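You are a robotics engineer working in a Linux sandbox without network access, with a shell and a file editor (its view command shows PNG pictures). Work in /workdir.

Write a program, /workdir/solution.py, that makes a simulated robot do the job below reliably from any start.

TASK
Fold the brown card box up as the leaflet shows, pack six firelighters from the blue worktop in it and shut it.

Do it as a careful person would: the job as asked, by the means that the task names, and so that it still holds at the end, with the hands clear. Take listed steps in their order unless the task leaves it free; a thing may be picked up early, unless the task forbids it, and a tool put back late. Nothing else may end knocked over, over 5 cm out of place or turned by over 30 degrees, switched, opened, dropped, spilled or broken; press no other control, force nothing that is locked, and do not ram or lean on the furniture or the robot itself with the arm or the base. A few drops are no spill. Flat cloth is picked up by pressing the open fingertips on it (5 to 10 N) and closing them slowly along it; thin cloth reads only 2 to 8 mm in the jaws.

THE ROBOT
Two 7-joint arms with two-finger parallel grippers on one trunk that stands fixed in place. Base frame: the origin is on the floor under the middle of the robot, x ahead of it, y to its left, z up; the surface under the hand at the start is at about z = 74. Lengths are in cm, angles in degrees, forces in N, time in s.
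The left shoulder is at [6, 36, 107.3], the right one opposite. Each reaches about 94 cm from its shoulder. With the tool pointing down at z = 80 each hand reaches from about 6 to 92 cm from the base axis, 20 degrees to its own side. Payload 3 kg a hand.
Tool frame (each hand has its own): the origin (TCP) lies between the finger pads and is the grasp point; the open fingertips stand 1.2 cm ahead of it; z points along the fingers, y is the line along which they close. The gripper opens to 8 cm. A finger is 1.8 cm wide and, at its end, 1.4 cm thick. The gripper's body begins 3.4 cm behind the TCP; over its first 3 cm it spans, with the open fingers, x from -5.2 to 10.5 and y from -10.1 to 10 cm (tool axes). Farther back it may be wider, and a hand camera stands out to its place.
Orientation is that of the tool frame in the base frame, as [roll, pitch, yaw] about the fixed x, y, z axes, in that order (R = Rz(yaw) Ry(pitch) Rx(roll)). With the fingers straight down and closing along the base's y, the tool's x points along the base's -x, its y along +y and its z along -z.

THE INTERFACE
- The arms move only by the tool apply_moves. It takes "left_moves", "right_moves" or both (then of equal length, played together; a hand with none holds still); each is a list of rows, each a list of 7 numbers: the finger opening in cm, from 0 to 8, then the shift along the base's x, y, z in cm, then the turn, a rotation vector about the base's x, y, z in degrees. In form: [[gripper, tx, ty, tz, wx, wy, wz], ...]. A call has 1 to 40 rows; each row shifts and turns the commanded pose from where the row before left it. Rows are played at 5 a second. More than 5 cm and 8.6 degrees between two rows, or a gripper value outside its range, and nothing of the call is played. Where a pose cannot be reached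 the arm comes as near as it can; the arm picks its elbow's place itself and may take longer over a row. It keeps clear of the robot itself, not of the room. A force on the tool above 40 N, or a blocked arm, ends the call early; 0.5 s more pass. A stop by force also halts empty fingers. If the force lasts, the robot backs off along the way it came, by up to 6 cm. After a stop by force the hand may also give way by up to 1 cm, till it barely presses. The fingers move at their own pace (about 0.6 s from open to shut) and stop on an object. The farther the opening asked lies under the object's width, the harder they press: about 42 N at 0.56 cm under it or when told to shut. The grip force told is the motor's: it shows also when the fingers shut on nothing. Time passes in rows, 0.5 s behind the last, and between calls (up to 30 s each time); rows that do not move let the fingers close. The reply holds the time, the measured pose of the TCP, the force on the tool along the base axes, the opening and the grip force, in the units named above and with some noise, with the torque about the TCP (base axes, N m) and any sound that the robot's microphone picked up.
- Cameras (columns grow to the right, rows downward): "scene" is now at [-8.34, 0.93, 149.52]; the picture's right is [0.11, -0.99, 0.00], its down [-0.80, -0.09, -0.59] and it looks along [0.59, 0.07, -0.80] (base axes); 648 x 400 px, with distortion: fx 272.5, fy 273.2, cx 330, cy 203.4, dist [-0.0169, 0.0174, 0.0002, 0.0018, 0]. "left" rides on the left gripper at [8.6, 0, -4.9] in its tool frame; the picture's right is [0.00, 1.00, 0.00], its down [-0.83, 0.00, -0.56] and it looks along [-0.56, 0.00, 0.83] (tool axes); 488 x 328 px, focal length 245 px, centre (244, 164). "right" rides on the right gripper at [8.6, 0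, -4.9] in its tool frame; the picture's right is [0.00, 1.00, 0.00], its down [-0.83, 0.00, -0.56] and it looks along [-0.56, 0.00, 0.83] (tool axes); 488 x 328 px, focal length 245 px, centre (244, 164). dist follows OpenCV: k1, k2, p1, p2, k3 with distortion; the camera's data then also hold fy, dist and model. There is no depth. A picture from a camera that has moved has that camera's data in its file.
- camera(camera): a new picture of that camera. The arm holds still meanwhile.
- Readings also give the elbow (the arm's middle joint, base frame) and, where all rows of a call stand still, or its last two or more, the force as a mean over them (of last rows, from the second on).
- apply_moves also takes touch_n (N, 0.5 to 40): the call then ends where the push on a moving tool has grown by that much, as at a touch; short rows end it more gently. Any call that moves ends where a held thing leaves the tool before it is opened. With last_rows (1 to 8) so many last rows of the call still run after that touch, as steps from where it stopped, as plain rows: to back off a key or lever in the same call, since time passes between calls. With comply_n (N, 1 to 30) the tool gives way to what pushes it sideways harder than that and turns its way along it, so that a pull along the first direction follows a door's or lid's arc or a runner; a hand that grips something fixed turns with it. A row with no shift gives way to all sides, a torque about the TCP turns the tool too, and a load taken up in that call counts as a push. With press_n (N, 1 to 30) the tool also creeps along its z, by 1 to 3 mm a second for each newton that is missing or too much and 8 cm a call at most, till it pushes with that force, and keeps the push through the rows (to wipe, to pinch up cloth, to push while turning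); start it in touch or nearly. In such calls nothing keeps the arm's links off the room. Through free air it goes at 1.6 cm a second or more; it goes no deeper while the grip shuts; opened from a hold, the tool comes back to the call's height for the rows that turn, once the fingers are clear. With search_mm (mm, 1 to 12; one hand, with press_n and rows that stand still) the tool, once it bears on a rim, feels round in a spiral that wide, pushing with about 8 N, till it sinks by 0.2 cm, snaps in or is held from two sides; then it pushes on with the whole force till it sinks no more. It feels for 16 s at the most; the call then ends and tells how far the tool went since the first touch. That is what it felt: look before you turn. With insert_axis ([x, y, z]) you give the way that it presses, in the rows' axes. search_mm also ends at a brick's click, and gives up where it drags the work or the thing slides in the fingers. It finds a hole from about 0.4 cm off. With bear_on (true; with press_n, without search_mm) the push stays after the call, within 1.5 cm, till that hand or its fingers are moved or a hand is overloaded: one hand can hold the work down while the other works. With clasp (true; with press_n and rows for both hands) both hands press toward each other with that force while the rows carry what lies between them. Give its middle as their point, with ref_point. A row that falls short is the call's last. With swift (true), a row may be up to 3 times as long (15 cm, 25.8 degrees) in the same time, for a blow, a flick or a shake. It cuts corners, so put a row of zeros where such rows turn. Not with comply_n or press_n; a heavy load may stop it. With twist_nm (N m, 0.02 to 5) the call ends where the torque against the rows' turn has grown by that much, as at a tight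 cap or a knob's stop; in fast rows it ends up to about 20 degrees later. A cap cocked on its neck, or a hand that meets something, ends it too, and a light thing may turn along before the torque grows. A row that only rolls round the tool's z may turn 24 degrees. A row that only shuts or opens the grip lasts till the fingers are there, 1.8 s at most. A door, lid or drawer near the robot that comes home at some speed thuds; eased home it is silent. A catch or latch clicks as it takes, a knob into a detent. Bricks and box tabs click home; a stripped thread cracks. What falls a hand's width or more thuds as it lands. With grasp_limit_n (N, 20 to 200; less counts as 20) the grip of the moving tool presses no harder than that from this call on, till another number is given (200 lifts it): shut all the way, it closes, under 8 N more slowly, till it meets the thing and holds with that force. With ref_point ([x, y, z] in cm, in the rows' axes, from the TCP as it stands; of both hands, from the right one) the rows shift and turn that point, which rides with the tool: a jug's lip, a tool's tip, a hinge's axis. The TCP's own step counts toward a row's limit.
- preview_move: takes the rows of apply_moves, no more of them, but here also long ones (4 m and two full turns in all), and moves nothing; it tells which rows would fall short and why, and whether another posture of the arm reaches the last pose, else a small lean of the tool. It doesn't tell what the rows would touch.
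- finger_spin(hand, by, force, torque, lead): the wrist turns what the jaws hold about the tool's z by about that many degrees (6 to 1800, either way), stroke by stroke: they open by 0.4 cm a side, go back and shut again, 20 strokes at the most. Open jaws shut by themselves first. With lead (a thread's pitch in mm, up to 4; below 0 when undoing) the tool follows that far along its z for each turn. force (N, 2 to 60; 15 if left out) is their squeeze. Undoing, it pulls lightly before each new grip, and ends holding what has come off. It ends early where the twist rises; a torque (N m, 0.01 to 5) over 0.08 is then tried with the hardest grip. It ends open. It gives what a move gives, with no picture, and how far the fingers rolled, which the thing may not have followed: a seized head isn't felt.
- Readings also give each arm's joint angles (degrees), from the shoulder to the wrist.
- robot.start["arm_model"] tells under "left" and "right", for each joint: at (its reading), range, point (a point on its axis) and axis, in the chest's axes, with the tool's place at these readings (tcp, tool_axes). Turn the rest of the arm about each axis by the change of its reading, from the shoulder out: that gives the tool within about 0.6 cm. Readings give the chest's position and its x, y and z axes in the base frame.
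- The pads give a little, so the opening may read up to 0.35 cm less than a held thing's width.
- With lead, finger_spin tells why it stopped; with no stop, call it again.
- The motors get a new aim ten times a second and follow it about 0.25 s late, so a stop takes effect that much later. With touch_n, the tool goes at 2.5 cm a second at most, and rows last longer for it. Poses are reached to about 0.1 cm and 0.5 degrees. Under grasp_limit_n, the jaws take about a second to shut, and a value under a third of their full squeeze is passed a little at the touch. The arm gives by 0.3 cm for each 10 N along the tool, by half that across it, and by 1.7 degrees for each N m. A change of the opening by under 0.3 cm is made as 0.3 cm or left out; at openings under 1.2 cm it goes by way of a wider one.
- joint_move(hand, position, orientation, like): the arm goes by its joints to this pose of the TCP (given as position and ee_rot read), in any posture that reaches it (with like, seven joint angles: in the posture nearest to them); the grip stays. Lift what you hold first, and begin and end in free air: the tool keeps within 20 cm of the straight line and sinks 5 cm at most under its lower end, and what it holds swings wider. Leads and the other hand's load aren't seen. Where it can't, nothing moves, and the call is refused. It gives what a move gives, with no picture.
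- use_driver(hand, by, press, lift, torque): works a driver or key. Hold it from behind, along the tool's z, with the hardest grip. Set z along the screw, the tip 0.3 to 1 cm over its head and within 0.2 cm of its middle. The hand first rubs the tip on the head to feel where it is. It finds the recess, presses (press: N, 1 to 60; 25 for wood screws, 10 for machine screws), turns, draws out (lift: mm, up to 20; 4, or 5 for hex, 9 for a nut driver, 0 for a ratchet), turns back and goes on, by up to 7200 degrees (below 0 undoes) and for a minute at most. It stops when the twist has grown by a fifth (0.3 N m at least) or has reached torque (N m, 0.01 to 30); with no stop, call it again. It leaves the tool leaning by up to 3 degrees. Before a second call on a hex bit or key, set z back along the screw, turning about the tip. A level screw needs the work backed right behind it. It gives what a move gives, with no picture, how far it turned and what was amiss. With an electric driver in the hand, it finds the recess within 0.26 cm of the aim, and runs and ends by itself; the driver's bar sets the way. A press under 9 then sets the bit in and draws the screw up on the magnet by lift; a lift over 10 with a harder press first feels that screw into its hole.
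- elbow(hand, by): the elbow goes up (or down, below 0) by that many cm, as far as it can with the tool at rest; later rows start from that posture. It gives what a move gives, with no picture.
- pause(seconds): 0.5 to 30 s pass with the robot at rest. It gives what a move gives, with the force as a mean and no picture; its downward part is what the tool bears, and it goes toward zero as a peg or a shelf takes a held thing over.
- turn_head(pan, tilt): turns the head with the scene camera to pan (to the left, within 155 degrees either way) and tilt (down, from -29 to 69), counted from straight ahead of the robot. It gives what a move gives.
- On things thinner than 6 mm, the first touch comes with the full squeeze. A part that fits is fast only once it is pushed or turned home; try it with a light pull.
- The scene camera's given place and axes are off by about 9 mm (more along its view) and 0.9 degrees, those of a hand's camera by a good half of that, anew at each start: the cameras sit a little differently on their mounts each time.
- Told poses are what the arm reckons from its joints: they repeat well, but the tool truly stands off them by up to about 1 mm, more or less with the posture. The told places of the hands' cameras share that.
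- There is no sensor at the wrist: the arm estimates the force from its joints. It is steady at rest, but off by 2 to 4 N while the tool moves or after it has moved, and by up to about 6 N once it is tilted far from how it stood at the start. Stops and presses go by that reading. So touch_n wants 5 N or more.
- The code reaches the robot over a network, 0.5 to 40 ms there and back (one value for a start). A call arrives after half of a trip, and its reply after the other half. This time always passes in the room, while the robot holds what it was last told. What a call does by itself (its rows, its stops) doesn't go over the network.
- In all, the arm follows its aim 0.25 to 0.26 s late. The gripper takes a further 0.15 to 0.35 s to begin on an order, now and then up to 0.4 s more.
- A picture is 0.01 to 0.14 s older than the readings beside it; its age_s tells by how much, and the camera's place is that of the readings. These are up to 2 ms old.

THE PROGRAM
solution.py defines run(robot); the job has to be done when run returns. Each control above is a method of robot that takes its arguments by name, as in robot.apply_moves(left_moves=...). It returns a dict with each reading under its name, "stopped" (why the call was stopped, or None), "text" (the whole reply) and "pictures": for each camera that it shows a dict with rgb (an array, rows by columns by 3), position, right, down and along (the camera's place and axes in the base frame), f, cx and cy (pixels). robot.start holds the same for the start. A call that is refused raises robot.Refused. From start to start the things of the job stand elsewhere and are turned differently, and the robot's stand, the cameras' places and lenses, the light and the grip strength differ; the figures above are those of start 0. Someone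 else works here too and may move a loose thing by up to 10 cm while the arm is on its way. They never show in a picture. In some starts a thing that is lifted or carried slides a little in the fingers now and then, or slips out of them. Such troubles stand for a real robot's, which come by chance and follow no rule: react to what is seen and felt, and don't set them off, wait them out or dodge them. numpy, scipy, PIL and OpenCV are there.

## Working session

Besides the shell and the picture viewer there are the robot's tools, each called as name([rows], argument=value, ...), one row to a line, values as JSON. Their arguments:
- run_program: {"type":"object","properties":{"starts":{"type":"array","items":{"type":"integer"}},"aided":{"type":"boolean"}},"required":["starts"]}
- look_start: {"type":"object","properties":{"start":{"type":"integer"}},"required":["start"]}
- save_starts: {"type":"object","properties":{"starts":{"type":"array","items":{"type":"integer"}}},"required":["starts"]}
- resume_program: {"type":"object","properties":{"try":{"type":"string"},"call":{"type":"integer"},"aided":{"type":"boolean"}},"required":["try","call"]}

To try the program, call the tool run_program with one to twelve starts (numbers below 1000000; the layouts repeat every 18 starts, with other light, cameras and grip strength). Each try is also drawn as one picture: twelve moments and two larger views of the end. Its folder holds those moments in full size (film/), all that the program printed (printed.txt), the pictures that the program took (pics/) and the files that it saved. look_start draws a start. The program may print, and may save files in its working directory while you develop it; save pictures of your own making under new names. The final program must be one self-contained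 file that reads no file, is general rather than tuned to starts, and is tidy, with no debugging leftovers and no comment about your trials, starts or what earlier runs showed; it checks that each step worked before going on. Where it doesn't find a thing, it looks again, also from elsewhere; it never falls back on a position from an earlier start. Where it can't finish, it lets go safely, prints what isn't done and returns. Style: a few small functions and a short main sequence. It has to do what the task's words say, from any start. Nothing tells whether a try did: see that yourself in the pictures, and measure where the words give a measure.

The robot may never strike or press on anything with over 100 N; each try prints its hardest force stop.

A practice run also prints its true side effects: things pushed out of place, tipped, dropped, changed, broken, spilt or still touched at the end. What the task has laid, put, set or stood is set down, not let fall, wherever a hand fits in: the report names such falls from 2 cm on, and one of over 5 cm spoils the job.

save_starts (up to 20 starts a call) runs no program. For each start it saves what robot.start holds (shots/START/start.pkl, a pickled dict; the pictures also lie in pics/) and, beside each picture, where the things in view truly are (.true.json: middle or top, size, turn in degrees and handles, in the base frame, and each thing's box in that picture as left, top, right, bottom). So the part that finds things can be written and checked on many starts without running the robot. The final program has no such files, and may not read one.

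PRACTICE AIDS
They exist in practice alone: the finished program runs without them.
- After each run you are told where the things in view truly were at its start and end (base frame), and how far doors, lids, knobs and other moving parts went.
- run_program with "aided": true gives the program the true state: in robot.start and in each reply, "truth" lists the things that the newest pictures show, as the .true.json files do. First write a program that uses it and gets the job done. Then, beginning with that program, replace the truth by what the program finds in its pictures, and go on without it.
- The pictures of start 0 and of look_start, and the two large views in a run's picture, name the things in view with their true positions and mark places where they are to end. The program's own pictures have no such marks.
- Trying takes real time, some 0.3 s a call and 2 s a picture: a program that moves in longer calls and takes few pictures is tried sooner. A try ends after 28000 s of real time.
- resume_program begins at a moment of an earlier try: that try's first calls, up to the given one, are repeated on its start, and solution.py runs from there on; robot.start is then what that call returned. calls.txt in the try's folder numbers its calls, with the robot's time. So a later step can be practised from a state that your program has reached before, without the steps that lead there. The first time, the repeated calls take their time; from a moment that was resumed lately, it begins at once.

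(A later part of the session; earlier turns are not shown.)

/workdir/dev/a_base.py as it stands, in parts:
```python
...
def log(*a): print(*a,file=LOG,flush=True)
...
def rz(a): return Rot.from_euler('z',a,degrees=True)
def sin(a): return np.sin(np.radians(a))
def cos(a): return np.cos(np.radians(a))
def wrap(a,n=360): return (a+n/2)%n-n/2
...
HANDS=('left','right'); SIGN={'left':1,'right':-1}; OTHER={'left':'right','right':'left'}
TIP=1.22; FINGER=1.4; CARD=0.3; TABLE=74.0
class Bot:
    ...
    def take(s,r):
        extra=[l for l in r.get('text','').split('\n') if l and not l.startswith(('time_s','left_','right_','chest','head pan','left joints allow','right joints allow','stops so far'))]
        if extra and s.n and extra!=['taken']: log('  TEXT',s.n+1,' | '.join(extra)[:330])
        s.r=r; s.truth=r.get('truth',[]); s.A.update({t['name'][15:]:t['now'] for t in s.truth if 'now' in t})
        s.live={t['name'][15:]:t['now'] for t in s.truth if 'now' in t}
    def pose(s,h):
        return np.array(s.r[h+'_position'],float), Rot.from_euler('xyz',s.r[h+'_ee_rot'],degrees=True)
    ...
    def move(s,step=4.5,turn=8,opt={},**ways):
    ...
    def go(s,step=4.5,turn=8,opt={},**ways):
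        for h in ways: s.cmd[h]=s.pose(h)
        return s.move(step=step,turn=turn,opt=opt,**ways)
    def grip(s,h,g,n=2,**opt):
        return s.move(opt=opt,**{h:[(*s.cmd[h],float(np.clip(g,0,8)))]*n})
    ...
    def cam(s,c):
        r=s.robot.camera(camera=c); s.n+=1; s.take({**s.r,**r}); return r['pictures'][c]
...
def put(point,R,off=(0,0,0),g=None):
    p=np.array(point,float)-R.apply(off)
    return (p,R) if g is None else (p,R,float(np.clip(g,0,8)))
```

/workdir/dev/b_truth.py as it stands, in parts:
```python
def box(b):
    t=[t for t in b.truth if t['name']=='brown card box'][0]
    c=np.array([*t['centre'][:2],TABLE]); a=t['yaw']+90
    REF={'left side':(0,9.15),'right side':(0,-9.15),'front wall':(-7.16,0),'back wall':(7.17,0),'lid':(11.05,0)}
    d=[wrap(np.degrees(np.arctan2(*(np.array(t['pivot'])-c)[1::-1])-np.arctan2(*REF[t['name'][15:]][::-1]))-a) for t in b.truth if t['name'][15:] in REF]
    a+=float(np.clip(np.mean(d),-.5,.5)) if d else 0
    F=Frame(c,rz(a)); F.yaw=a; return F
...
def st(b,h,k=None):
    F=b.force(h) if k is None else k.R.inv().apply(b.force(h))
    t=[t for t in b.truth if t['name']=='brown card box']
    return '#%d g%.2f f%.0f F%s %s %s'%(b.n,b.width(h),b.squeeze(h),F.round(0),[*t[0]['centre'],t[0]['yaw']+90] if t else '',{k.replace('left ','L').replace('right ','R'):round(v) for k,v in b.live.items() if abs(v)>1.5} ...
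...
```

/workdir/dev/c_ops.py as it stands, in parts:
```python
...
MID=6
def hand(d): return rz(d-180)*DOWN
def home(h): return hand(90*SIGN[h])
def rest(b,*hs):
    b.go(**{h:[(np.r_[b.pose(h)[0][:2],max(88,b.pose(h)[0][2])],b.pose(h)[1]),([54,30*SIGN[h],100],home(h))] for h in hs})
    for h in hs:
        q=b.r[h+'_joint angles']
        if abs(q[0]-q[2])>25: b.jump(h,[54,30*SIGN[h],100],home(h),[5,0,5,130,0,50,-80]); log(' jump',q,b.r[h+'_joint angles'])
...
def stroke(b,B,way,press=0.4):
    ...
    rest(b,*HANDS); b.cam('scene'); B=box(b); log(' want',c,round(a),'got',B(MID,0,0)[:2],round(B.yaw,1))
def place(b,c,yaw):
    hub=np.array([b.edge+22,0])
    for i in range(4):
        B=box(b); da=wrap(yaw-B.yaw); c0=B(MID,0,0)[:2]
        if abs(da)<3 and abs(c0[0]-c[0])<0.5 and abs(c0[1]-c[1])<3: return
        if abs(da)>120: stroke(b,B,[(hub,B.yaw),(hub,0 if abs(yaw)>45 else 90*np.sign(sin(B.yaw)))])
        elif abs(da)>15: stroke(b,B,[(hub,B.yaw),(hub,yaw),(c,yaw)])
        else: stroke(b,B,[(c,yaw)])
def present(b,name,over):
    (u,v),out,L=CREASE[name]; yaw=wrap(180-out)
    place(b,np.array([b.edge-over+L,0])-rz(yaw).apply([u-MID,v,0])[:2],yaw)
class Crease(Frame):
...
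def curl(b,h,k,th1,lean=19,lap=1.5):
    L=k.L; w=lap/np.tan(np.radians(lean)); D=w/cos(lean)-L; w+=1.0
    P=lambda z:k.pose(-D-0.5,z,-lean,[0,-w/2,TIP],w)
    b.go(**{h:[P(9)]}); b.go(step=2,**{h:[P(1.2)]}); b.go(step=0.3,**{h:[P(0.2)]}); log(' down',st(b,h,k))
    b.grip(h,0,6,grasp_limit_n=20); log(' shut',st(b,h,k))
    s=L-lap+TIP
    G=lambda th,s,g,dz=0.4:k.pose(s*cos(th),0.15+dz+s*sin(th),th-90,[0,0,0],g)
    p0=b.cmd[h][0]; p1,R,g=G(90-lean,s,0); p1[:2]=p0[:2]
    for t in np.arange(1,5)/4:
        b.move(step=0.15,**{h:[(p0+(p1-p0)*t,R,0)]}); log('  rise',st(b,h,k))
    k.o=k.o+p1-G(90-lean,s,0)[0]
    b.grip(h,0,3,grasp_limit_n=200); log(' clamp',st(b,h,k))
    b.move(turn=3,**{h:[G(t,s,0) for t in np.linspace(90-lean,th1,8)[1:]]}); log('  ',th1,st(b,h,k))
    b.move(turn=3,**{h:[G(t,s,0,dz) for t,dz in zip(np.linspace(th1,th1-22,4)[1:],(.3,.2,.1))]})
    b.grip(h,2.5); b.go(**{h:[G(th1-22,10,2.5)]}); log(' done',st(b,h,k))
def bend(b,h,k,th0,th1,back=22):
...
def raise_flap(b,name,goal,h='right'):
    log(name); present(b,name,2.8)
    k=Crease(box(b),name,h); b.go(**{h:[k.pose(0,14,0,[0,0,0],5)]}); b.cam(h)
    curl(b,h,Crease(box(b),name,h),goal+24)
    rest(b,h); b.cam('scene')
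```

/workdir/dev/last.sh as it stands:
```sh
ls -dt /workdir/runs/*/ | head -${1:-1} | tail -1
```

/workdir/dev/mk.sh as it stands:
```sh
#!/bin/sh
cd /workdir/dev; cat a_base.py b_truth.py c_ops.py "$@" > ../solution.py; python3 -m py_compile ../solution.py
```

```bash
cd /workdir; cat dev/e12.py dev/e15.py; ls runs; cat shots/0/pics/000_scene.true.json | head -c 5000
```

```text
def run(robot):
    b=Bot(robot); b.edge=table_edge(b)
    park(b); b.cam('scene')
    for name in ('left side','right side')[::1 if sin(box(b).yaw)>0 else -1]:
        raise_flap(b,name,90)
def run(robot):
    b=Bot(robot); b.edge=22.6; h='right'; b.g[h]=0
    k=Crease(box(b),'right side',h)
    def G(th,s,g): return k.pose(s*cos(th),0.25+s*sin(th),th-90,[0,0,0],g)
    def release():
        b.move(turn=3,**{h:[G(t,3.64,0) for t in (105,95,85,78)]})
        b.grip(h,4); log('release',st(b,h,k)); b.go(**{h:[G(78,9,4)]}); log('  ',st(b,h,k))
    def regrip():
        k.__init__(box(b),'right side',h)
        b.go(**{h:[G(72,9,4),G(72,3.64,4)]}); b.grip(h,0); b.move(turn=3,**{h:[G(t,3.64,0) for t in (80,90,100,114)]}); log('bent',st(b,h,k),b.r['right_moment'])
    release()
    for i in range(2): b.take(robot.pause(seconds=20)); log('  wait',st(b,h,k))
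    regrip(); b.take(robot.pause(seconds=30)); log(' held 30',st(b,h,k),b.r['right_moment']); release()
    regrip()
    for i in range(4): b.move(turn=6,**{h:[G(t,3.64,0) for t in (100,90,80,72,80,90,100,114)]})
    release()
    B=box(b); H=lambda z:put(B(-12,2,CARD+z),home('left'),[0,0,TIP],0)
    b.go(left=[H(8),H(1)]); b.go(step=.3,left=[H(-.5)])
    k=Crease(B,'right side',h); k.o=k.o+B.R.apply([4,0,0])
    Pu=lambda th,r=3.2,d=0.15:k.pose(r*cos(th)+d*sin(th),0.15+r*sin(th)-d*cos(th),0,[0,-1.4,TIP],0)
    for t1 in (125,140,155,168,178):
        b.go(**{h:[k.pose(4.5,8,0,[0,-1.4,TIP],0),k.pose(4.5,2.8,0,[0,-1.4,TIP],0)]})
        b.move(step=0.5,**{h:[Pu(t) for t in np.linspace(70,t1,12)]}); log('push',t1,st(b,h,k),b.force('left'))
        b.move(step=0.5,**{h:[Pu(t) for t in np.linspace(t1,60,8)]+[k.pose(4.5,3,0,[0,-1.4,TIP],0)]}); log('  ',st(b,h,k))
    b.take(robot.pause(seconds=30)); log('  wait',st(b,h,k))
002_start1
003_start0
004_start0
005_start0
006_start0
007_start0
008_start0
009_start0
010_start0
011_start0
012_start0
013_start0
014_start0
015_start0
016_start0
017_start0
018_start0
019_start0
020_start0
021_start0
022_start1
023_start1
024_start1
025_start1
026_start1
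{"time_s": 0.0, "things": [{"name": "brown card box", "centre": [46.7, -3.9, 74.1], "size": [18.3, 14.3, 0.3], "yaw": -89.0, "tilt": 0, "foot_top_z": [74.0, 74.3], "box": [333, 186, 391, 225]}, {"name": "firelighter", "centre": [53.0, 23.5, 75.3], "size": [4.6, 4.5, 2.6], "yaw": 40.0, "tilt": 0, "foot_top_z": [74.0, 76.6], "box": [279, 174, 293, 188]}, {"name": "brown card box inside", "top": [46.9, -3.9, 74.3], "size": [15.6, 10.6], "yaw": -89.0}, {"name": "firelighter", "centre": [55.4, -31.7, 75.3], "size": [4.6, 4.5, 2.6], "yaw": 83.0, "tilt": 0, "foot_top_z": [74.0, 76.6], "box": [438, 183, 453, 197]}, {"name": "firelighter", "centre": [44.1, 21.3, 75.3], "size": [4.6, 4.5, 2.6], "yaw": -89.0, "tilt": 0, "foot_top_z": [74.0, 76.6], "box": [280, 195, 294, 210]}, {"name": "firelighter", "centre": [40.4, 34.0, 75.3], "size": [4.6, 4.5, 2.6], "yaw": -60.0, "tilt": 0, "foot_top_z": [74.0, 76.6], "box": [239, 200, 255, 216]}, {"name": "firelighter", "centre": [42.8, -21.9, 75.3], "size": [4.6, 4.5, 2.6], "yaw": 54.0, "tilt": 0, "foot_top_z": [74.0, 76.6], "box": [411, 209, 428, 225]}, {"name": "firelighter", "centre": [52.6, -22.6, 75.3], "size": [4.6, 4.5, 2.6], "yaw": 177.0, "tilt": 0, "foot_top_z": [74.0, 76.6], "box": [412, 186, 427, 201]}, {"name": "brown card box right back ear", "centre": [55.9, -14.8, 74.1], "handles": [[57.5, -14.4, 74.1]], "moves": "turns", "axis": [0.01, -1.0, 0.0], "pivot": [53.7, -15.0, 74.1], "now": 0.0, "shut_open": [90.0, 0.0], "box": [390, 180, 401, 192]}, {"name": "brown card box right side", "centre": [46.8, -15.0, 74.1], "moves": "turns", "axis": [-1.0, -0.01, 0.0], "pivot": [46.8, -13.0, 74.1], "now": 0.0, "shut_open": [90.0, 0.0], "box": [390, 191, 404, 226]}, {"name": "brown card box right lid wing", "centre": [64.8, -13.8, 74.1], "handles":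 [[65.7, -14.6, 74.1]], "moves": "turns", "axis": [-1.0, -0.01, 0.0], "pivot": [64.5, -12.3, 74.1], "now": 0.0, "shut_open": [90.0, 0.0], "box": [388, 156, 397, 180]}, {"name": "brown card box left back ear", "centre": [55.6, 7.3, 74.1], "handles": [[57.2, 6.5, 74.1]], "moves": "turns", "axis": [0.01, -1.0, 0.0], "pivot": [53.4, 7.4, 74.1], "now": 0.0, "shut_open": [90.0, 0.0], "box": [327, 176, 337, 187]}, {"name": "brown card box left side", "centre": [46.6, 7.2, 74.1], "moves": "turns", "axis": [1.0, 0.01, 0.0], "pivot": [46.6, 5.3, 74.1], "now": 0.0, "shut_open": [90.0, 0.0], "box": [322, 186, 337, 220]}, {"name": "brown card box left lid wing", "centre": [64.5, 6.5, 74.1], "handles": [[65.4, 7.4, 74.1]], "moves": "turns", "axis": [1.0, 0.01, 0.0], "pivot": [64.3, 5.1, 74.1], "now": 0.0, "shut_open": [90.0, 0.0], "box": [332, 154, 342, 177]}, {"name": "brown card box right front ear", "centre": [37.6, -15.1, 74.1], "handles": [[35.8, -14.7, 74.1]], "moves": "turns", "axis": [-0.01, 1.0, 0.0], "pivot": [40.0, -15.1, 74.1], "now": 0.0, "shut_open": [90.0, 0.0], "box": [392, 224, 404, 239]}, {"name": "brown card box back wall", "centre": [55.8, -3.8, 74.1], "moves": "turns", "axis": [0.01, -1.0, 0.0], "pivot": [53.9, -3.8, 74.1], "now": -0.0, "shut_open": [90.0, 0.0], "box": [337, 178, 390, 190]}]}
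```

View /workdir/start0/pics/000_scene.png

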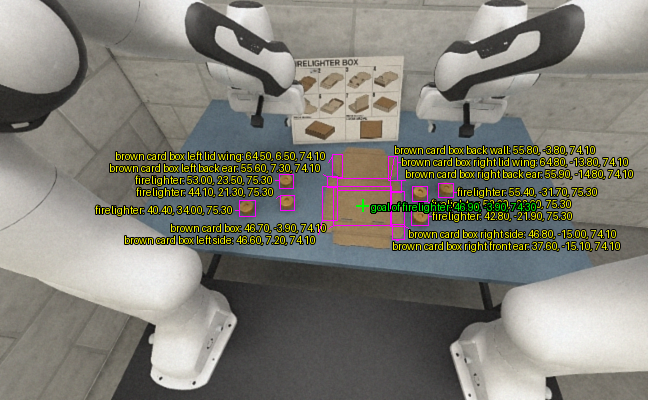

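```bash
cd /workdir; ls pics runs/025_start1 runs/025_start1/film runs/026_start1 runs/002_start1/pics; cat runs/026_start1/log.txt; python3 - <<'E'
import json
d=json.load(open('shots/0/pics/000_scene.true.json'))
for t in d['things']:
    if 'ear' in t['name'] or 'firel' in t['name']: continue
    print({k:v for k,v in t.items() if k!='box'})
E
```

```text
pics:
a.png
a0.png
all0.png
all1.png
b.png

runs/002_start1/pics:
000_left.json
000_left.png
000_right.json
000_right.png
000_scene.json
000_scene.png

runs/025_start1:
calls.txt
film
film.png
log.txt
pics
printed.txt
solution.py

runs/025_start1/film:
00_0s.png
01_25s.png
02_45s.png
03_69s.png
04_92s.png
05_106s.png
06_127s.png
07_148s.png
08_184s.png
09_218s.png
10_239s.png
11_266s.png

runs/026_start1:
calls.txt
film
film.png
log.txt
printed.txt
solution.py
release #2 g4.03 f0 F[0. 0. 1.] [32.6, -0.1, 74.2, -90.0] {'Rside': 56}
   #3 g4.03 f0 F[0. 1. 0.] [32.6, -0.1, 74.2, -90.0] {'Rside': 56}
  wait #3 g4.03 f0 F[0. 1. 0.] [32.6, -0.1, 74.2, -90.0] {'Rside': 56}
  wait #3 g4.03 f0 F[0. 1. 0.] [32.6, -0.1, 74.2, -90.0] {'Rside': 56}
bent #6 g0.20 f38 F[-4.  0. 11.] [32.5, 0.0, 74.7, -90.0] {'Rside': 117} [0.16, -0.09, -0.04]
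 held 30 #6 g0.20 f37 F[-1.  1. 10.] [32.4, 0.0, 74.8, 270.0] {'Rside': 119} [-0.09, -0.04, -0.02]
release #8 g4.01 f0 F[-1.  0. -0.] [32.6, -0.1, 74.2, 270.0] {'Rside': 71}
   #9 g4.01 f0 F[-0.  0. -0.] [32.6, -0.1, 74.2, 270.0] {'Rside': 71}
bent #12 g0.24 f39 F[-0.  1.  2.] [32.6, 0.0, 74.2, 270.0] {'Rside': 114} [-0.2, -0.24, 0.04]
release #18 g4.01 f0 F[-1.  1.  1.] [32.7, -0.3, 74.2, 269.0] {'Rside': 71}
   #19 g4.01 f0 F[-1.  2.  0.] [32.7, -0.3, 74.2, 269.0] {'Rside': 71}
push 125 #23 g0.00 f29 F[-3.  5.  2.] [32.8, -0.3, 74.2, 269.0] {'Rside': 122} [-2.2  1.4 15.1]
   #24 g0.00 f29 F[-1. -1.  1.] [32.8, -0.3, 74.2, 269.0] {'Rside': 71}
push 140 #26 g0.00 f30 F[-1.  5.  5.] [32.8, -0.4, 74.1, 270.0] {'Rside': 135} [-1.   0.2 14.8]
   #27 g0.00 f29 F[-1. -0.  2.] [32.9, -0.4, 74.2, 270.0] {'Rside': 74}
push 155 #29 g0.00 f29 F[-2.  9. 17.] [32.9, -0.3, 74.1, 270.0] {'Rside': 140, 'Rback ear': -5, 'Rfront ear': -5} [-0.7  1.2 15. ]
   #30 g0.00 f29 F[-0. -0.  1.] [32.9, -0.3, 74.2, 270.0] {'Rside': 78}
push 168 #32 g0.00 f29 F[-6. 15. 30.] [32.9, -0.3, 74.1, 270.0] {'Rside': 143, 'Rback ear': -9, 'Rfront ear': -9} [-0.2  0.9 14.5]
   #33 g0.00 f29 F[-0. -1. -0.] [32.9, -0.3, 74.2, 270.0] {'Rside': 81, 'Rback ear': -2, 'Rfront ear': -2}
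  TEXT 35 stopped in row 29 (right hand): the force on the tool passed its limit at 40 N (the readings are from after the stop); the commanded pose is now the measured one
push 178 #35 g0.20 f0 F[ 1. -0.  2.] [33.8, -0.3, 74.1, -90.0] {'Rside': 140, 'Rback ear': -12, 'Rfront ear': -12} [-0.3  1.1  0.7]
   #36 g0.00 f0 F[ 0. -1. -0.] [34.3, -0.2, 74.2, -90.0] {'Rside': 84, 'Rback ear': -5, 'Rfront ear': -5}
  wait #36 g0.00 f0 F[ 0. -1. -0.] [34.3, -0.2, 74.2, -90.0] {'Rside': 84, 'Rback ear': -5, 'Rfront ear': -5}
{'name': 'brown card box', 'centre': [46.7, -3.9, 74.1], 'size': [18.3, 14.3, 0.3], 'yaw': -89.0, 'tilt': 0, 'foot_top_z': [74.0, 74.3]}
{'name': 'brown card box inside', 'top': [46.9, -3.9, 74.3], 'size': [15.6, 10.6], 'yaw': -89.0}
{'name': 'brown card box right side', 'centre': [46.8, -15.0, 74.1], 'moves': 'turns', 'axis': [-1.0, -0.01, 0.0], 'pivot': [46.8, -13.0, 74.1], 'now': 0.0, 'shut_open': [90.0, 0.0]}
{'name': 'brown card box right lid wing', 'centre': [64.8, -13.8, 74.1], 'handles': [[65.7, -14.6, 74.1]], 'moves': 'turns', 'axis': [-1.0, -0.01, 0.0], 'pivot': [64.5, -12.3, 74.1], 'now': 0.0, 'shut_open': [90.0, 0.0]}
{'name': 'brown card box left side', 'centre': [46.6, 7.2, 74.1], 'moves': 'turns', 'axis': [1.0, 0.01, 0.0], 'pivot': [46.6, 5.3, 74.1], 'now': 0.0, 'shut_open': [90.0, 0.0]}
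{'name': 'brown card box left lid wing', 'centre': [64.5, 6.5, 74.1], 'handles': [[65.4, 7.4, 74.1]], 'moves': 'turns', 'axis': [1.0, 0.01, 0.0], 'pivot': [64.3, 5.1, 74.1], 'now': 0.0, 'shut_open': [90.0, 0.0]}
{'name': 'brown card box back wall', 'centre': [55.8, -3.8, 74.1], 'moves': 'turns', 'axis': [0.01, -1.0, 0.0], 'pivot': [53.9, -3.8, 74.1], 'now': -0.0, 'shut_open': [90.0, 0.0]}
```

```bash
cd /workdir; ls runs/*/pics | head -80; python3 -c "
from PIL import Image
for f in ['pics/a.png','pics/a0.png','pics/b.png','pics/all0.png']: print(f,Image.open(f).size)"
```

```text
runs/002_start1/pics:
000_left.json
000_left.png
000_right.json
000_right.png
000_scene.json
000_scene.png

runs/003_start0/pics:
000_left.json
000_left.png
000_right.json
000_right.png
000_scene.json
000_scene.png
003_left.json
003_left.png
005_left.json
005_left.png
008_left.json
008_left.png
010_left.json
010_left.png
012_left.json
012_left.png
015_left.json
015_left.png
017_left.json
017_left.png
019_left.json
019_left.png
022_left.json
022_left.png
023_scene.json
023_scene.png

runs/004_start0/pics:
000_left.json
000_left.png
000_right.json
000_right.png
000_scene.json
000_scene.png

runs/005_start0/pics:
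000_left.json
000_left.png
000_right.json
000_right.png
000_scene.json
000_scene.png
005_right.json
005_right.png
006_scene.json
006_scene.png
021_right.json
021_right.png
060_right.json
060_right.png
061_left.json
061_left.png

runs/006_start0/pics:
000_left.json
000_left.png
000_right.json
000_right.png
000_scene.json
000_scene.png
005_right.json
005_right.png
006_scene.json
006_scene.png
025_right.json
025_right.png
053_right.json
053_right.png
054_left.json
054_left.png

pics/a.png (1952, 1312)
pics/a0.png (976, 656)
pics/b.png (1952, 1312)
pics/all0.png (1944, 1200)
```

View /workdir/runs/025_start1/film.png

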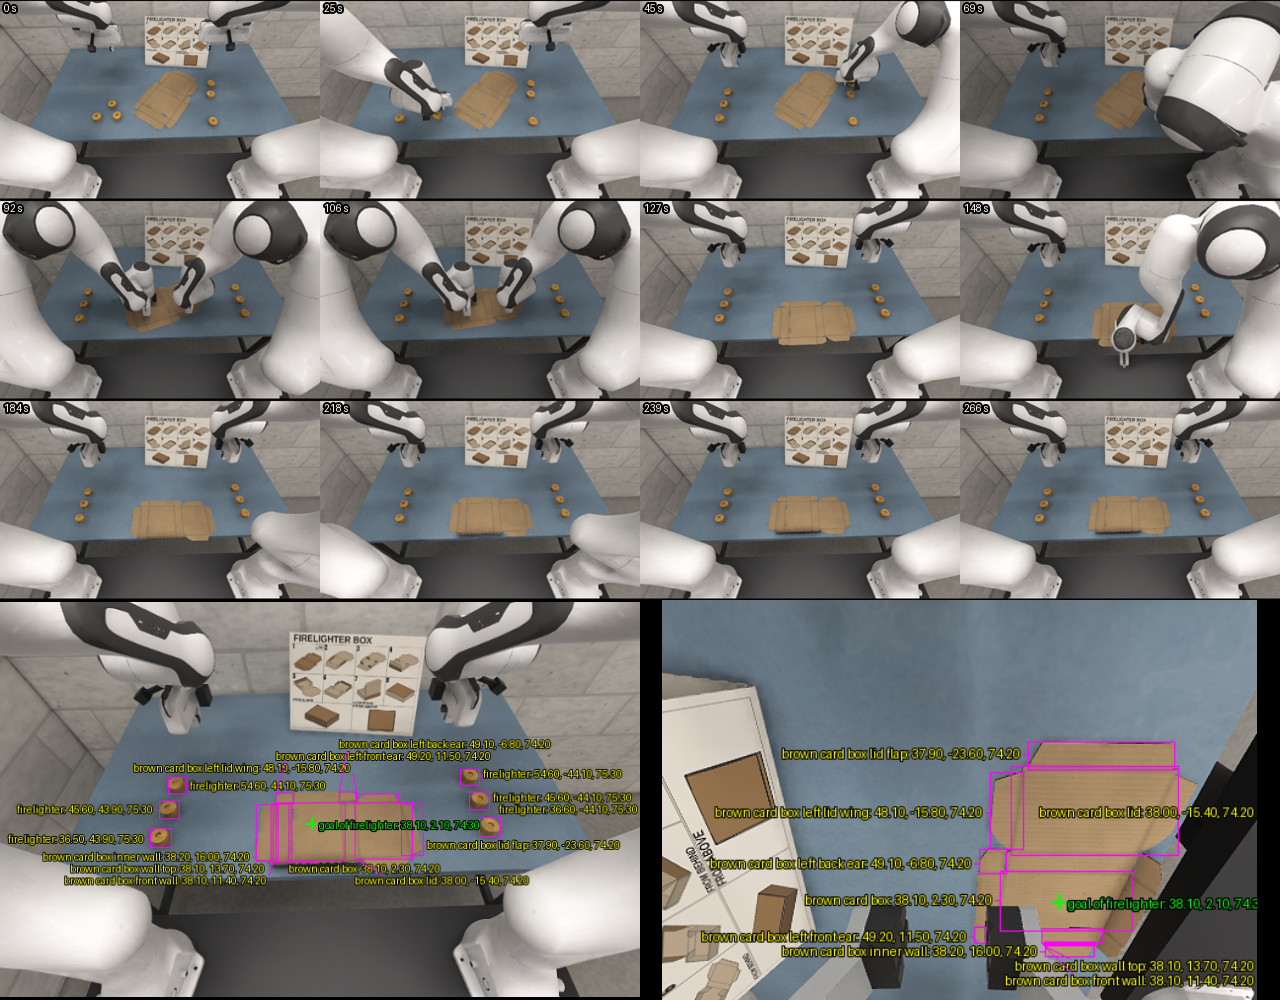

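View /workdir/pics/a.png

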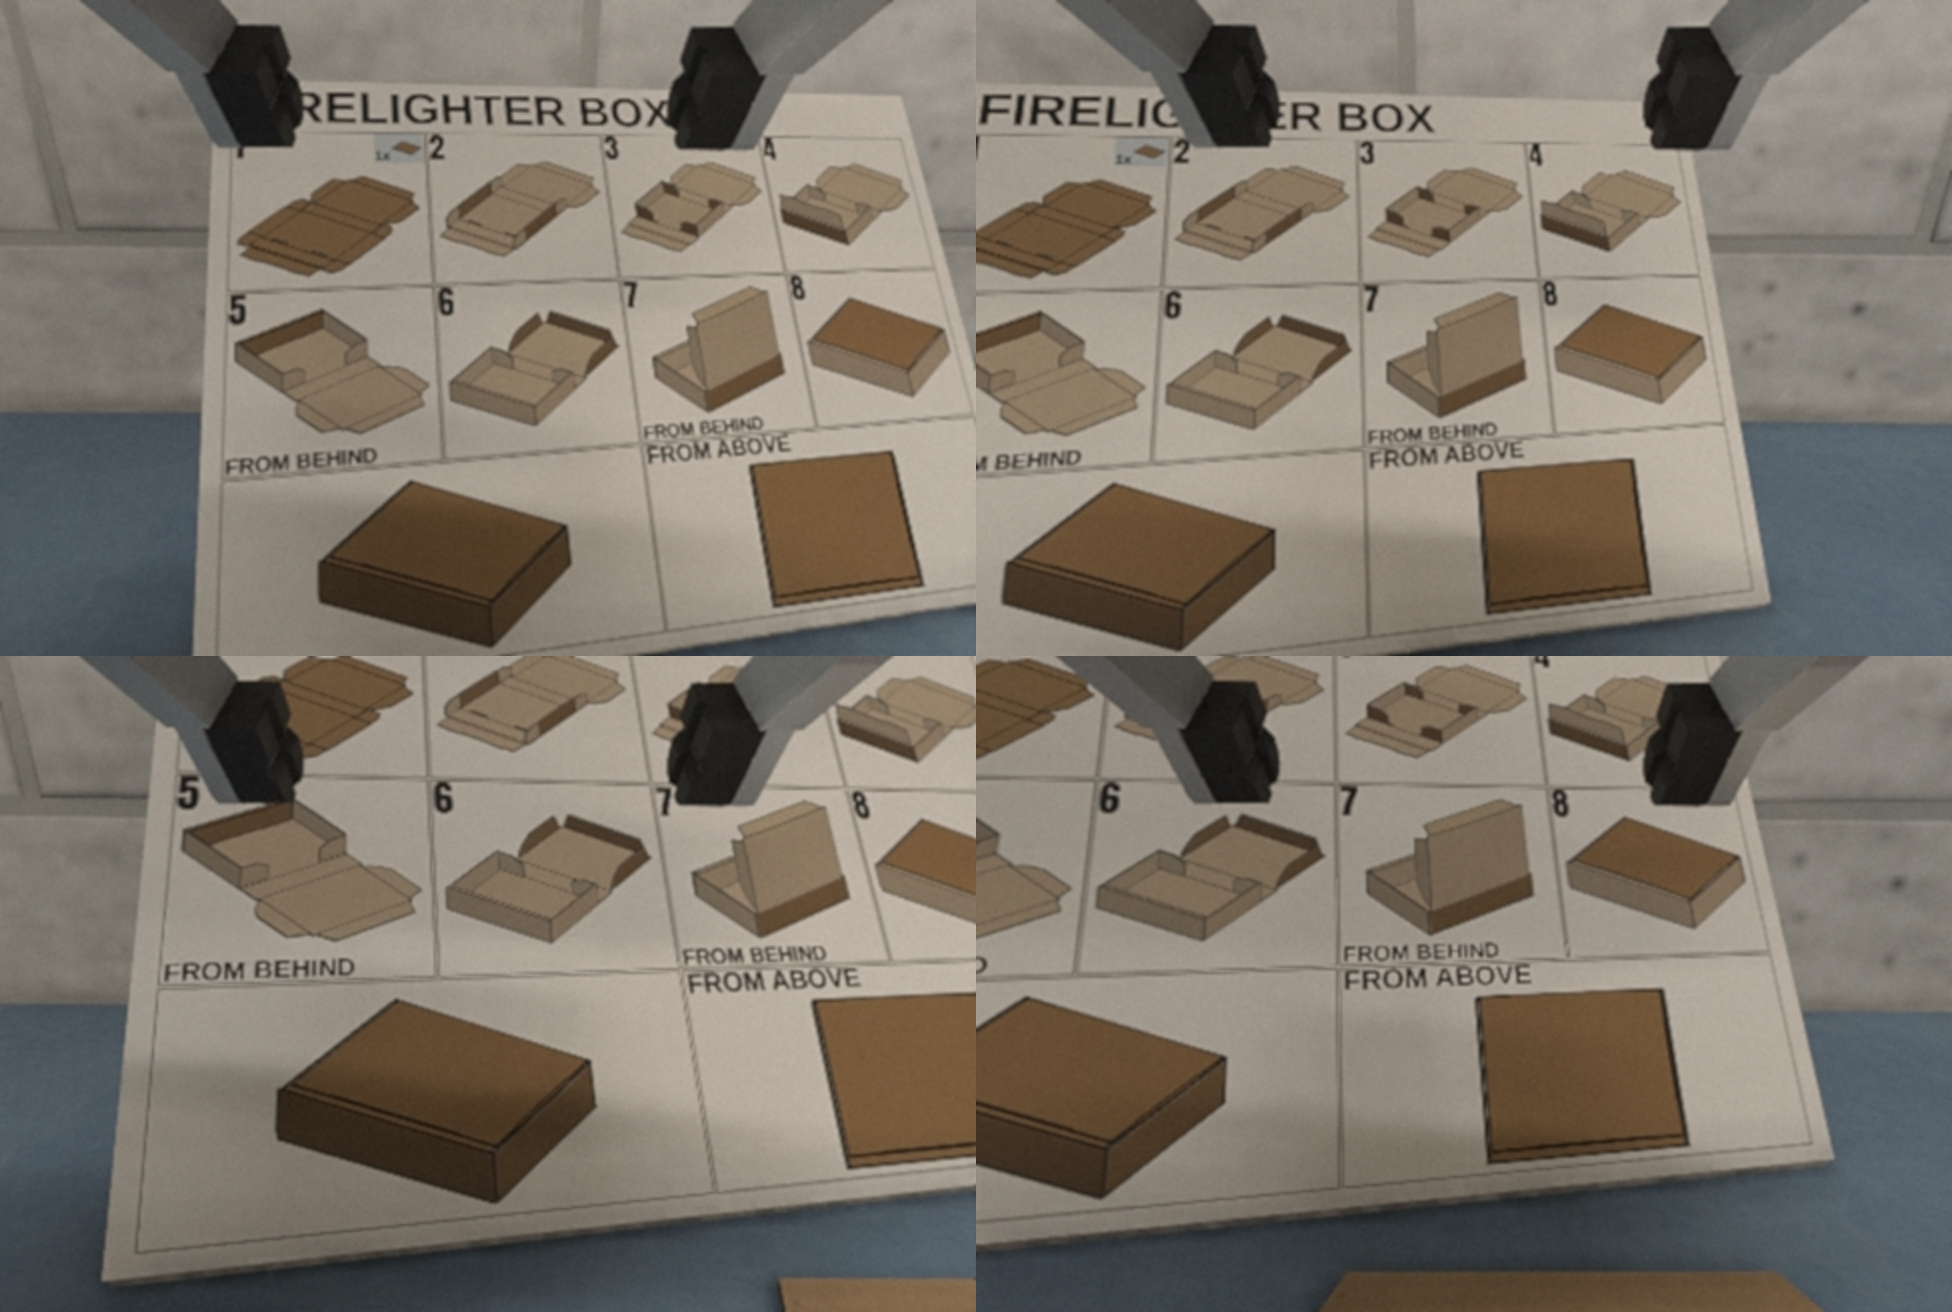

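```bash
cd /workdir; sed -n '86,92p' runs/025_start1/calls.txt | cut -c1-150; head -3 runs/026_start1/calls.txt | cut -c1-150; grep -n "" runs/026_start1/calls.txt | sed -n '88,93p' | cut -c1-120
cat > dev/e16.py <<'E'
def run(robot):
    b=Bot(robot); b.edge=22.6; h='right'; b.g[h]=0
    k=Crease(box(b),'right side',h)
    def G(th,s,g): return k.pose(s*cos(th),0.25+s*sin(th),th-90,[0,0,0],g)
    b.move(turn=3,**{h:[G(t,3.64,0) for t in (105,95,85,78)]})
    b.grip(h,4); b.go(**{h:[G(78,9,4)]}); log('  ',st(b,h,k))
    B=box(b); H=lambda z:put(B(-12,2,CARD+z),home('left'),[0,0,TIP],0)
    b.go(left=[H(8),H(1)]); b.go(step=.3,left=[H(-.5)])
    k=Crease(B,'right side',h); k.o=k.o+B.R.apply([4,0,0])
    Pu=lambda th,r=3.2,d=0.15:k.pose(r*cos(th)+d*sin(th),0.15+r*sin(th)-d*cos(th),0,[0,-1.4,TIP],0)
    b.go(**{h:[k.pose(4.5,8,0,[0,-1.4,TIP],0),k.pose(4.5,2.8,0,[0,-1.4,TIP],0)]})
    for t1,w in ((120,0),(120,2),(120,5),(120,10),(120,20),(120,60),(120,120),(140,0),(140,5),(140,30),(140,120)):
        b.move(step=0.5,**{h:[Pu(t) for t in np.linspace(60,t1,8)]}); a=st(b,h,k)
        for i in range(int(np.ceil(w/30))): b.take(robot.pause(seconds=min(w,30)))
        a2=st(b,h,k)
        b.move(step=0.5,**{h:[Pu(t) for t in np.linspace(t1,60,8)]+[k.pose(4.5,2.8,0,[0,-1.4,TIP],0)]}); log(t1,w,a2,'->',b.live['right side'])
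    for i in range(3): b.take(robot.pause(seconds=30)); log('  wait',st(b,h,k))
E
dev/mk.sh e16.py
```

```text
86 153.6 s apply_moves
87 155.3 s apply_moves
88 156.4 s apply_moves
89 161.1 s apply_moves
90 163.4 s apply_moves
91 164.7 s apply_moves
92 165.6 s apply_moves
1 1.9 s apply_moves
2 3.2 s apply_moves
3 5.5 s apply_moves
88:88 156.4 s apply_moves
89:89 161.1 s apply_moves
90:90 164.4 s apply_moves
91:91 165.7 s apply_moves
92:92 166.8 s apply_moves
93:93 187.3 s pause
```

resume_program(try="runs/025_start1", call=89, aided=true)

```text
start 1: the program ran to its end; ended at 726 s after 47 calls; force stops 0; side effects: fl box roll is still touched; fl box inner is still touched; picture: runs/027_start1/film.png
truly, at the start (base frame, cm): brown card box middle [46.3, -0.4, 74.1], turned -125.0 degrees; firelighter middle [37.2, 35.0, 75.3], turned -6.0 degrees; brown card box inside top [46.5, -0.5, 74.3], turned -125.0 degrees; firelighter middle [37.4, 24.2, 75.3], turned -78.0 degrees; firelighter middle [58.5, -30.3, 75.3], turned 84.0 degrees; firelighter middle [50.2, -28.5, 75.3], turned 168.0 degrees; firelighter middle [32.3, -26.0, 75.3], turned 84.0 degrees; firelighter middle [45.2, 28.1, 75.3], turned 3.0 degrees; brown card box right lid wing middle [55.3, -19.0, 74.1], turned to 0.0 degrees (shut 90.0, open 0.0); brown card box right back ear middle [47.4, -14.6, 74.1], turned to 0.0 degrees (shut 90.0, open 0.0); brown card box left front ear middle [45.0, 14.0, 74.1], turned to 0.0 degrees (shut 90.0, open 0.0); brown card box left side middle [52.7, 8.8, 74.1], turned to 0.0 degrees (shut 90.0, open 0.0); brown card box lid middle [60.9, -10.5, 74.1], turned to 0.0 degrees (shut 90.0, open 0.0); brown card box lid flap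 middle [67.6, -15.1, 74.1], turned to 0.0 degrees (shut 90.0, open 0.0); brown card box left back ear middle [60.1, 3.6, 74.1], turned to 0.0 degrees (shut 90.0, open 0.0); brown card box back wall middle [53.8, -5.6, 74.1], turned to -0.0 degrees (shut 90.0, open 0.0)
truly, at the end (base frame, cm): brown card box middle [32.9, -0.2, 74.2], turned -179.0 degrees; firelighter middle [36.5, 43.9, 75.3], turned -6.0 degrees; brown card box inside top [32.9, -0.4, 74.3], turned -179.0 degrees; firelighter middle [45.6, 43.9, 75.3], turned 2.0 degrees; firelighter middle [54.6, 44.1, 75.3], turned -77.0 degrees; firelighter middle [36.6, -44.1, 75.3], turned 84.0 degrees; brown card box wall top middle [32.7, 11.2, 74.1], turned to -0.0 degrees (shut 90.0, open 0.0); brown card box inner wall middle [32.7, 13.5, 74.1], turned to 0.1 degrees (shut 90.0, open 0.0); brown card box front wall middle [32.7, 8.9, 74.2], turned to -0.1 degrees (shut 90.0, open 0.0); brown card box right side middle [23.4, -0.3, 76.1], turned to 79.2 degrees (shut 90.0, open 0.0); brown card box right back ear middle [23.5, -9.4, 76.1], turned to 0.1 degrees (shut 90.0, open 0.0); brown card box left front ear middle [43.8, 9.2, 74.2], turned to 0.1 degrees (shut 90.0, open 0.0); brown card box right front ear middle [23.2, 8.9, 76.1], turned to 0.0 degrees (shut 90.0, open 0.0); brown card box left side middle [44.0, 0.0, 74.2], turned to 1.1 degrees (shut 90.0, open 0.0); brown card box right lid wing middle [23.0, -18.3, 74.2], turned to 0.1 degrees (shut 90.0, open 0.0); brown card box back wall middle [33.0, -9.3, 74.2], turned to -0.0 degrees (shut 90.0, open 0.0)
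truly, parts that move: brown card box right lid wing turns from 90 (shut) to 0 (open) degrees: 0 at the start, 0 to 0.1 on the way, 0.1 at the end; brown card box right back ear turns from 90 (shut) to 0 (open) degrees: 0 at the start, 0 to 0.1 on the way, 0.1 at the end; brown card box left front ear turns from 90 (shut) to 0 (open) degrees: 0 at the start, 0 to 0.1 on the way, 0.1 at the end; brown card box left side turns from 90 (shut) to 0 (open) degrees: 0 at the start, 0 to 1.3 on the way, 1.1 at the end; brown card box lid turns from 90 (shut) to 0 (open) degrees: 0 at the start, 0 to 0 on the way, 0 at the end; brown card box lid flap turns from 90 (shut) to 0 (open) degrees: 0 at the start, 0 to 0 on the way, 0 at the end; brown card box left back ear turns from 90 (shut) to 0 (open) degrees: 0 at the start, 0 to 0 on the way, 0 at the end; brown card box back wall turns from 90 (shut) to 0 (open) degrees: -0 at the start, -0 to 0.1 on the way, -0 at the end
```

```bash
cd /workdir; cat $(dev/last.sh)log.txt
```

```text
   #3 g4.03 f0 F[0. 1. 0.] [32.6, -0.1, 74.2, -90.0] {'Rside': 56}
120 0 #7 g0.00 f28 F[-0.  3.  4.] [32.7, -0.1, 74.1, -90.0] {'Rside': 115} -> 59.5
120 2 #9 g0.00 f28 F[-1.  4.  5.] [32.7, -0.1, 74.1, -90.0] {'Rside': 114} -> 64.5
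120 5 #11 g0.00 f28 F[-1.  4.  4.] [32.8, -0.1, 74.1, -89.0] {'Rside': 114} -> 66.8
120 10 #13 g0.00 f28 F[-0.  4.  4.] [32.8, -0.1, 74.1, -89.0] {'Rside': 114} -> 66.8
120 20 #15 g0.00 f28 F[-0.  4.  5.] [32.8, -0.1, 74.1, -89.0] {'Rside': 114} -> 66.8
120 60 #17 g0.00 f28 F[-1.  3.  3.] [32.8, -0.1, 74.1, -89.0] {'Rside': 113} -> 66.8
120 120 #19 g0.00 f28 F[0. 3. 4.] [32.9, -0.2, 74.1, -89.0] {'Rside': 112} -> 66.8
140 0 #21 g0.00 f28 F[-1.  2.  6.] [32.9, -0.2, 74.1, -89.0] {'Rside': 132} -> 71.2
140 5 #23 g0.00 f27 F[-1.  2.  6.] [32.9, -0.2, 74.1, -89.0] {'Rside': 132} -> 77.4
140 30 #25 g0.00 f28 F[1. 2. 6.] [32.9, -0.2, 74.1, -89.0] {'Rside': 133} -> 79.2
140 120 #27 g0.00 f28 F[-0.  2.  4.] [32.9, -0.2, 74.1, -89.0] {'Rside': 133} -> 79.2
  wait #28 g0.00 f28 F[-0. -0.  1.] [32.9, -0.2, 74.2, -89.0] {'Rside': 79}
  wait #28 g0.00 f27 F[-0. -0.  1.] [32.9, -0.2, 74.2, -89.0] {'Rside': 79}
  wait #28 g0.00 f28 F[-0. -0.  1.] [32.9, -0.2, 74.2, -89.0] {'Rside': 79}
```

```bash
cd /workdir
cat dev/edges.py; python3 -c "
import pickle
s=pickle.load(open('shots/0/start.pkl','rb'))
for h in ('left','right'):
  print(h,[ (j['range']) for j in s['arm_model'][h]['joints']] if 'joints' in s['arm_model'][h] else s['arm_model'][h])
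"; ls runs/025_start1/pics; python3 -c "
from PIL import Image
Image.open('pics/b.png').resize((976,656)).save('pics/v.png')"
```

```text
import pickle,numpy as np,cv2
for s in range(18):
    r=pickle.load(open(f'shots/{s}/start.pkl','rb')); P=r['pictures']['scene']
    im=P['rgb'].astype(float)
    xs=np.arange(5,100,0.25); out=[]
    for y in (-14,14,):
        pts=np.c_[xs,np.full_like(xs,y),np.full_like(xs,74)]-P['position']
        R=np.array([P['right'],P['down'],P['along']])
        uv=cv2.projectPoints(pts@R.T,np.zeros(3),np.zeros(3),np.array([[P['f'],0,P['cx']],[0,P['fy'],P['cy']],[0,0,1]]),np.array(P['dist'],float))[0][:,0]
        c=np.array([cv2.remap(im[...,i].astype('f4'),uv[:,:1].astype('f4'),uv[:,1:].astype('f4'),1)[:,0] for i in range(3)]).T
        blue=(c[:,2]-c[:,0])/(c.sum(1)+30)
        i=np.argmax((blue>0.06)&(c.sum(1)>200))
        out.append(xs[i])
    print(s,out,r['head pan, tilt'],r['left_position'])
left {'at': [5.51, -2.47, 7.3, 133.45, 0.42, 48.98, 12.52], 'range': [[-164.0, 164.0], [-99.0, 99.0], [-164.0, 164.0], [6.0, 174.0], [-164.0, 164.0], [-33.0, 179.0], [-209.0, 119.0]], 'point': [[6.0, 36.0, 0.0], [6.0, 36.0, 0.0], [4.64, 36.13, 31.57], [12.68, 34.3, 31.92], [46.24, 26.78, 12.96], [46.24, 26.78, 12.96], [54.83, 24.87, 2.26]], 'axis': [[0.0, 0.0, -1.0], [0.0961, 0.9954, 0.0], [0.0429, -0.0041, -0.9991], [0.2217, 0.9751, 0.0055], [-0.7367, 0.1638, 0.6561], [0.2171, 0.9762, 0.0], [-0.0003, 0.0001, 1.0]], 'slides': [False, False, False, False, False, False, False], 'tcp': [54.84, 24.86, -7.74], 'tool_axes': [[-1.0, 0.0002, -0.0003], [0.0002, 1.0, -0.0001], [0.0003, -0.0001, -1.0]]}
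right {'at': [8.35, -3.98, 5.0, 132.9, 0.43, 51.09, 13.06], 'range': [[-164.0, 164.0], [-99.0, 99.0], [-164.0, 164.0], [6.0, 174.0], [-164.0, 164.0], [-33.0, 179.0], [-209.0, 119.0]], 'point': [[6.0, -36.0, 0.0], [6.0, -36.0, 0.0], [3.83, -36.32, 31.52], [11.84, -34.42, 32.09], [45.97, -26.43, 14.38], [45.97, -26.43, 14.38], [54.54, -24.44, 3.67]], 'axis': [[0.0, 0.0, 1.0], [-0.1452, 0.9894, 0.0], [-0.0687, -0.0101, 0.9976], [-0.2308, 0.973, -0.0061], [0.7577, 0.1758, -0.6285], [-0.2262, 0.9741, -0.0002], [-0.0005, -0.0003, -1.0]], 'slides': [False, False, False, False, False, False, False], 'tcp': [54.53, -24.45, -6.33], 'tool_axes': [[-1.0, -0.0002, 0.0005], [-0.0002, 1.0, -0.0003], [-0.0005, -0.0003, -1.0]]}
000_left.json
000_left.png
000_right.json
000_right.png
000_scene.json
000_scene.png
060_scene.json
060_scene.png
070_scene.json
070_scene.png
080_scene.json
080_scene.png
088_scene.json
088_scene.png
096_scene.json
096_scene.png
098_right.json
098_right.png
117_scene.json
117_scene.png
126_scene.json
126_scene.png
136_scene.json
136_scene.png
146_scene.json
146_scene.png
156_scene.json
156_scene.png
158_right.json
158_right.png
175_scene.json
175_scene.png
```

View /workdir/pics/v.png

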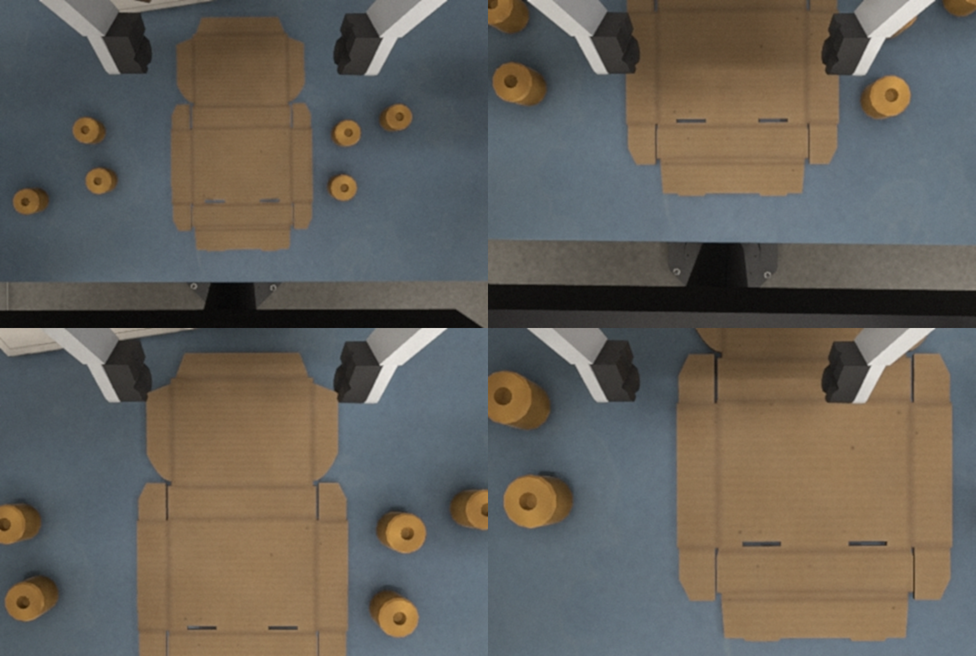

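```bash
cd /workdir; python3 - <<'E'
s=open('dev/c_ops.py').read()
i=s.index('def place(b,c,yaw):'); j=s.index('def present(')
s=s[:i]+'''def twist(h,p,az):
    "camera azimuth seen from the shoulder, mirrored; good from -5 to 280"
    return (SIGN[h]*(az-np.degrees(np.arctan2(p[1]-36*SIGN[h],p[0]-6)))+42)%360-42
def hover(b,**goals):
    "goals: hand -> (p,R,g); up, round by way of the home azimuth, over"
    ways={}
    for h,(p,R,g) in goals.items():
        q,Q=b.pose(h); az=lambda p,R:twist(h,p,np.degrees(np.arctan2(*R.apply([1,0,0])[1::-1])))
        top=np.r_[q[:2],max(q[2],min(p[2],86))]; ways[h]=[(top,Q)]
        if abs(az(p,R)-az(q,Q))>120:
            m=(top+p)/2; ways[h].append((m,hand(SIGN[h]*(az(p,R)+az(q,Q))/2+np.degrees(np.arctan2(m[1]-36*SIGN[h],m[0]-6))),g))
        ways[h].append((p,R,g))
    b.go(**ways)
def steer(b,B,way,handle):
    (u,v),across=handle
    c,a=B(MID,0,0)[:2],B.yaw; path=[(c,a)]
    for c1,a1 in way:
        n=int(abs(a1-a)/8)+1
        path+=[(c+(c1-c)*t,a+(a1-a)*t) for t in np.arange(1,n+1)/n]; c,a=np.array(c1),a1
    at=lambda c,a,z:np.r_[c,TABLE+z]+rz(a).apply([u-MID,v,0])
    def cost(h,f):
        m=np.array([twist(h,at(c,a,0),a+across+f) for c,a in path])
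        return np.abs(m-125).max()+1e3*(np.abs(np.diff(m)).max()>90)
    h,f=min([(h,f) for h in HANDS for f in (90,-90)],key=lambda k:cost(*k)); log(' steer',h,f,round(cost(h,f)))
    W=lambda c,a,z,g:(at(c,a,z),hand(a+across+f),g)
    hover(b,**{h:W(*path[0],10,5)}); b.go(step=2,**{h:[W(*path[0],3,5)]})
    b.grip(h,0,grasp_limit_n=30); log('  held',st(b,h))
    b.move(step=2.5,turn=6,**{h:[W(c,a,3.15,0) for c,a in path]+[W(c,a,3,0)]}); log('  moved',st(b,h))
    b.grip(h,5); b.go(**{h:[W(c,a,10,5)]})
    rest(b,h); b.cam('scene'); B=box(b); log(' want',c,round(a),'got',B(MID,0,0)[:2],round(B.yaw,1))
def place(b,c,yaw):
    hub=np.array([b.edge+24,0])
    for i in range(4):
        B=box(b); da=wrap(yaw-B.yaw); c0=B(MID,0,0)[:2]
        if abs(da)<3 and abs(c0[0]-c[0])<0.5 and abs(c0[1]-c[1])<3: return
        if abs(da)>120: way=[(hub,B.yaw),(hub,B.yaw+(wrap(-B.yaw) if abs(yaw)>45 and abs(wrap(B.yaw))<120 else da/2))]
        elif abs(da)>15: way=[(hub,B.yaw),(hub,B.yaw+da),(c,B.yaw+da)]
        else: way=[(c,B.yaw+da)]
        if b.handle: steer(b,B,way,b.handle)
        else: stroke(b,B,way)
def hold(b,h,B,u,v,az,press=0.5):
    H=lambda z:put(B(u,v,CARD+z),hand(az),[0,0,TIP],0)
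    hover(b,**{h:H(9)}); b.go(left=[H(1)]) if h=='left' else b.go(right=[H(1)]); b.go(step=.3,**{h:[H(-press)]})
def ear(b,h,B,end,side,lean,th0,th1,az,r=3.0):
    "push an ear round with shut fingers; end -1 front, +1 back; side +1 left"
    R=hand(az); z=1.6
    def P(th,dz=0,gap=0):
        hinge=np.array([end*6.83,side*(9.15+(z+1)*np.tan(np.radians(lean)))])
        t=np.array([end*cos(th),-side*sin(th)]); n=np.array([end*sin(th),side*cos(th)])
        nb=R.inv().apply(B.R.apply([*n,0])); sup=np.array([0.88*np.sign(nb[0]),1.4*np.sign(nb[1]),0])
        return put(B(*(hinge+r*t+(abs(nb[0])*0.88+abs(nb[1])*1.4+0.15+gap)*n),z+dz),R,[0,0,TIP],0)
    hover(b,**{h:P(th0,8,1)}); b.go(step=2,**{h:[P(th0,0,1)]})
    b.move(step=1,**{h:[P(t) for t in np.linspace(th0,th1,12)]}); log('  ear',st(b,h,B))
    b.take(b.robot.pause(seconds=6))
    b.move(step=1,**{h:[P(t) for t in np.linspace(th1,th1*0.6-10,6)]}); b.go(**{h:[P(th1*0.6-10,8)]}); log('  off',st(b,h,B))
'''+s[j:]
s=s.replace("""    b.move(turn=3,**{h:[G(t,s,0,dz) for t,dz in zip(np.linspace(th1,th1-22,4)[1:],(.3,.2,.1))]})
    b.grip(h,2.5); b.go(**{h:[G(th1-22,10,2.5)]}); log(' done',st(b,h,k))""","""    b.take(b.robot.pause(seconds=6))
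    b.move(turn=4,**{h:[G(t,s,0,dz) for t,dz in zip(np.linspace(th1,76,4)[1:],(.3,.2,.1))]})
    b.grip(h,3); b.go(**{h:[G(76,10,3)]}); log(' done',st(b,h,k))""").replace("goal+24","goal")
open('dev/c_ops.py','w').write(s)
E
cat > dev/e17.py <<'E'
def run(robot):
    b=Bot(robot); b.edge=22.6; b.g['left']=b.g['right']=0
    rest(b,*HANDS); b.cam('scene'); b.handle=((0,-9.15),90)
    raise_flap(b,'left side',120)
    place(b,np.array([b.edge+22,6]),90); B=box(b)
    for end,h in ((-1,'right'),(1,'left')):
        hold(b,OTHER[h],B,20 if end<0 else -14,0,90*SIGN[OTHER[h]])
        for side in (1,-1):
            ear(b,h,box(b),end,side,90-b.A['left side' if side>0 else 'right side'],0,140,90*SIGN[h])
        rest(b,*HANDS); b.cam('scene'); log(st(b,h))
E
dev/mk.sh e17.py; tail -1 runs/027_start1/calls.txt
```

```text
136 726.1 s pause
```

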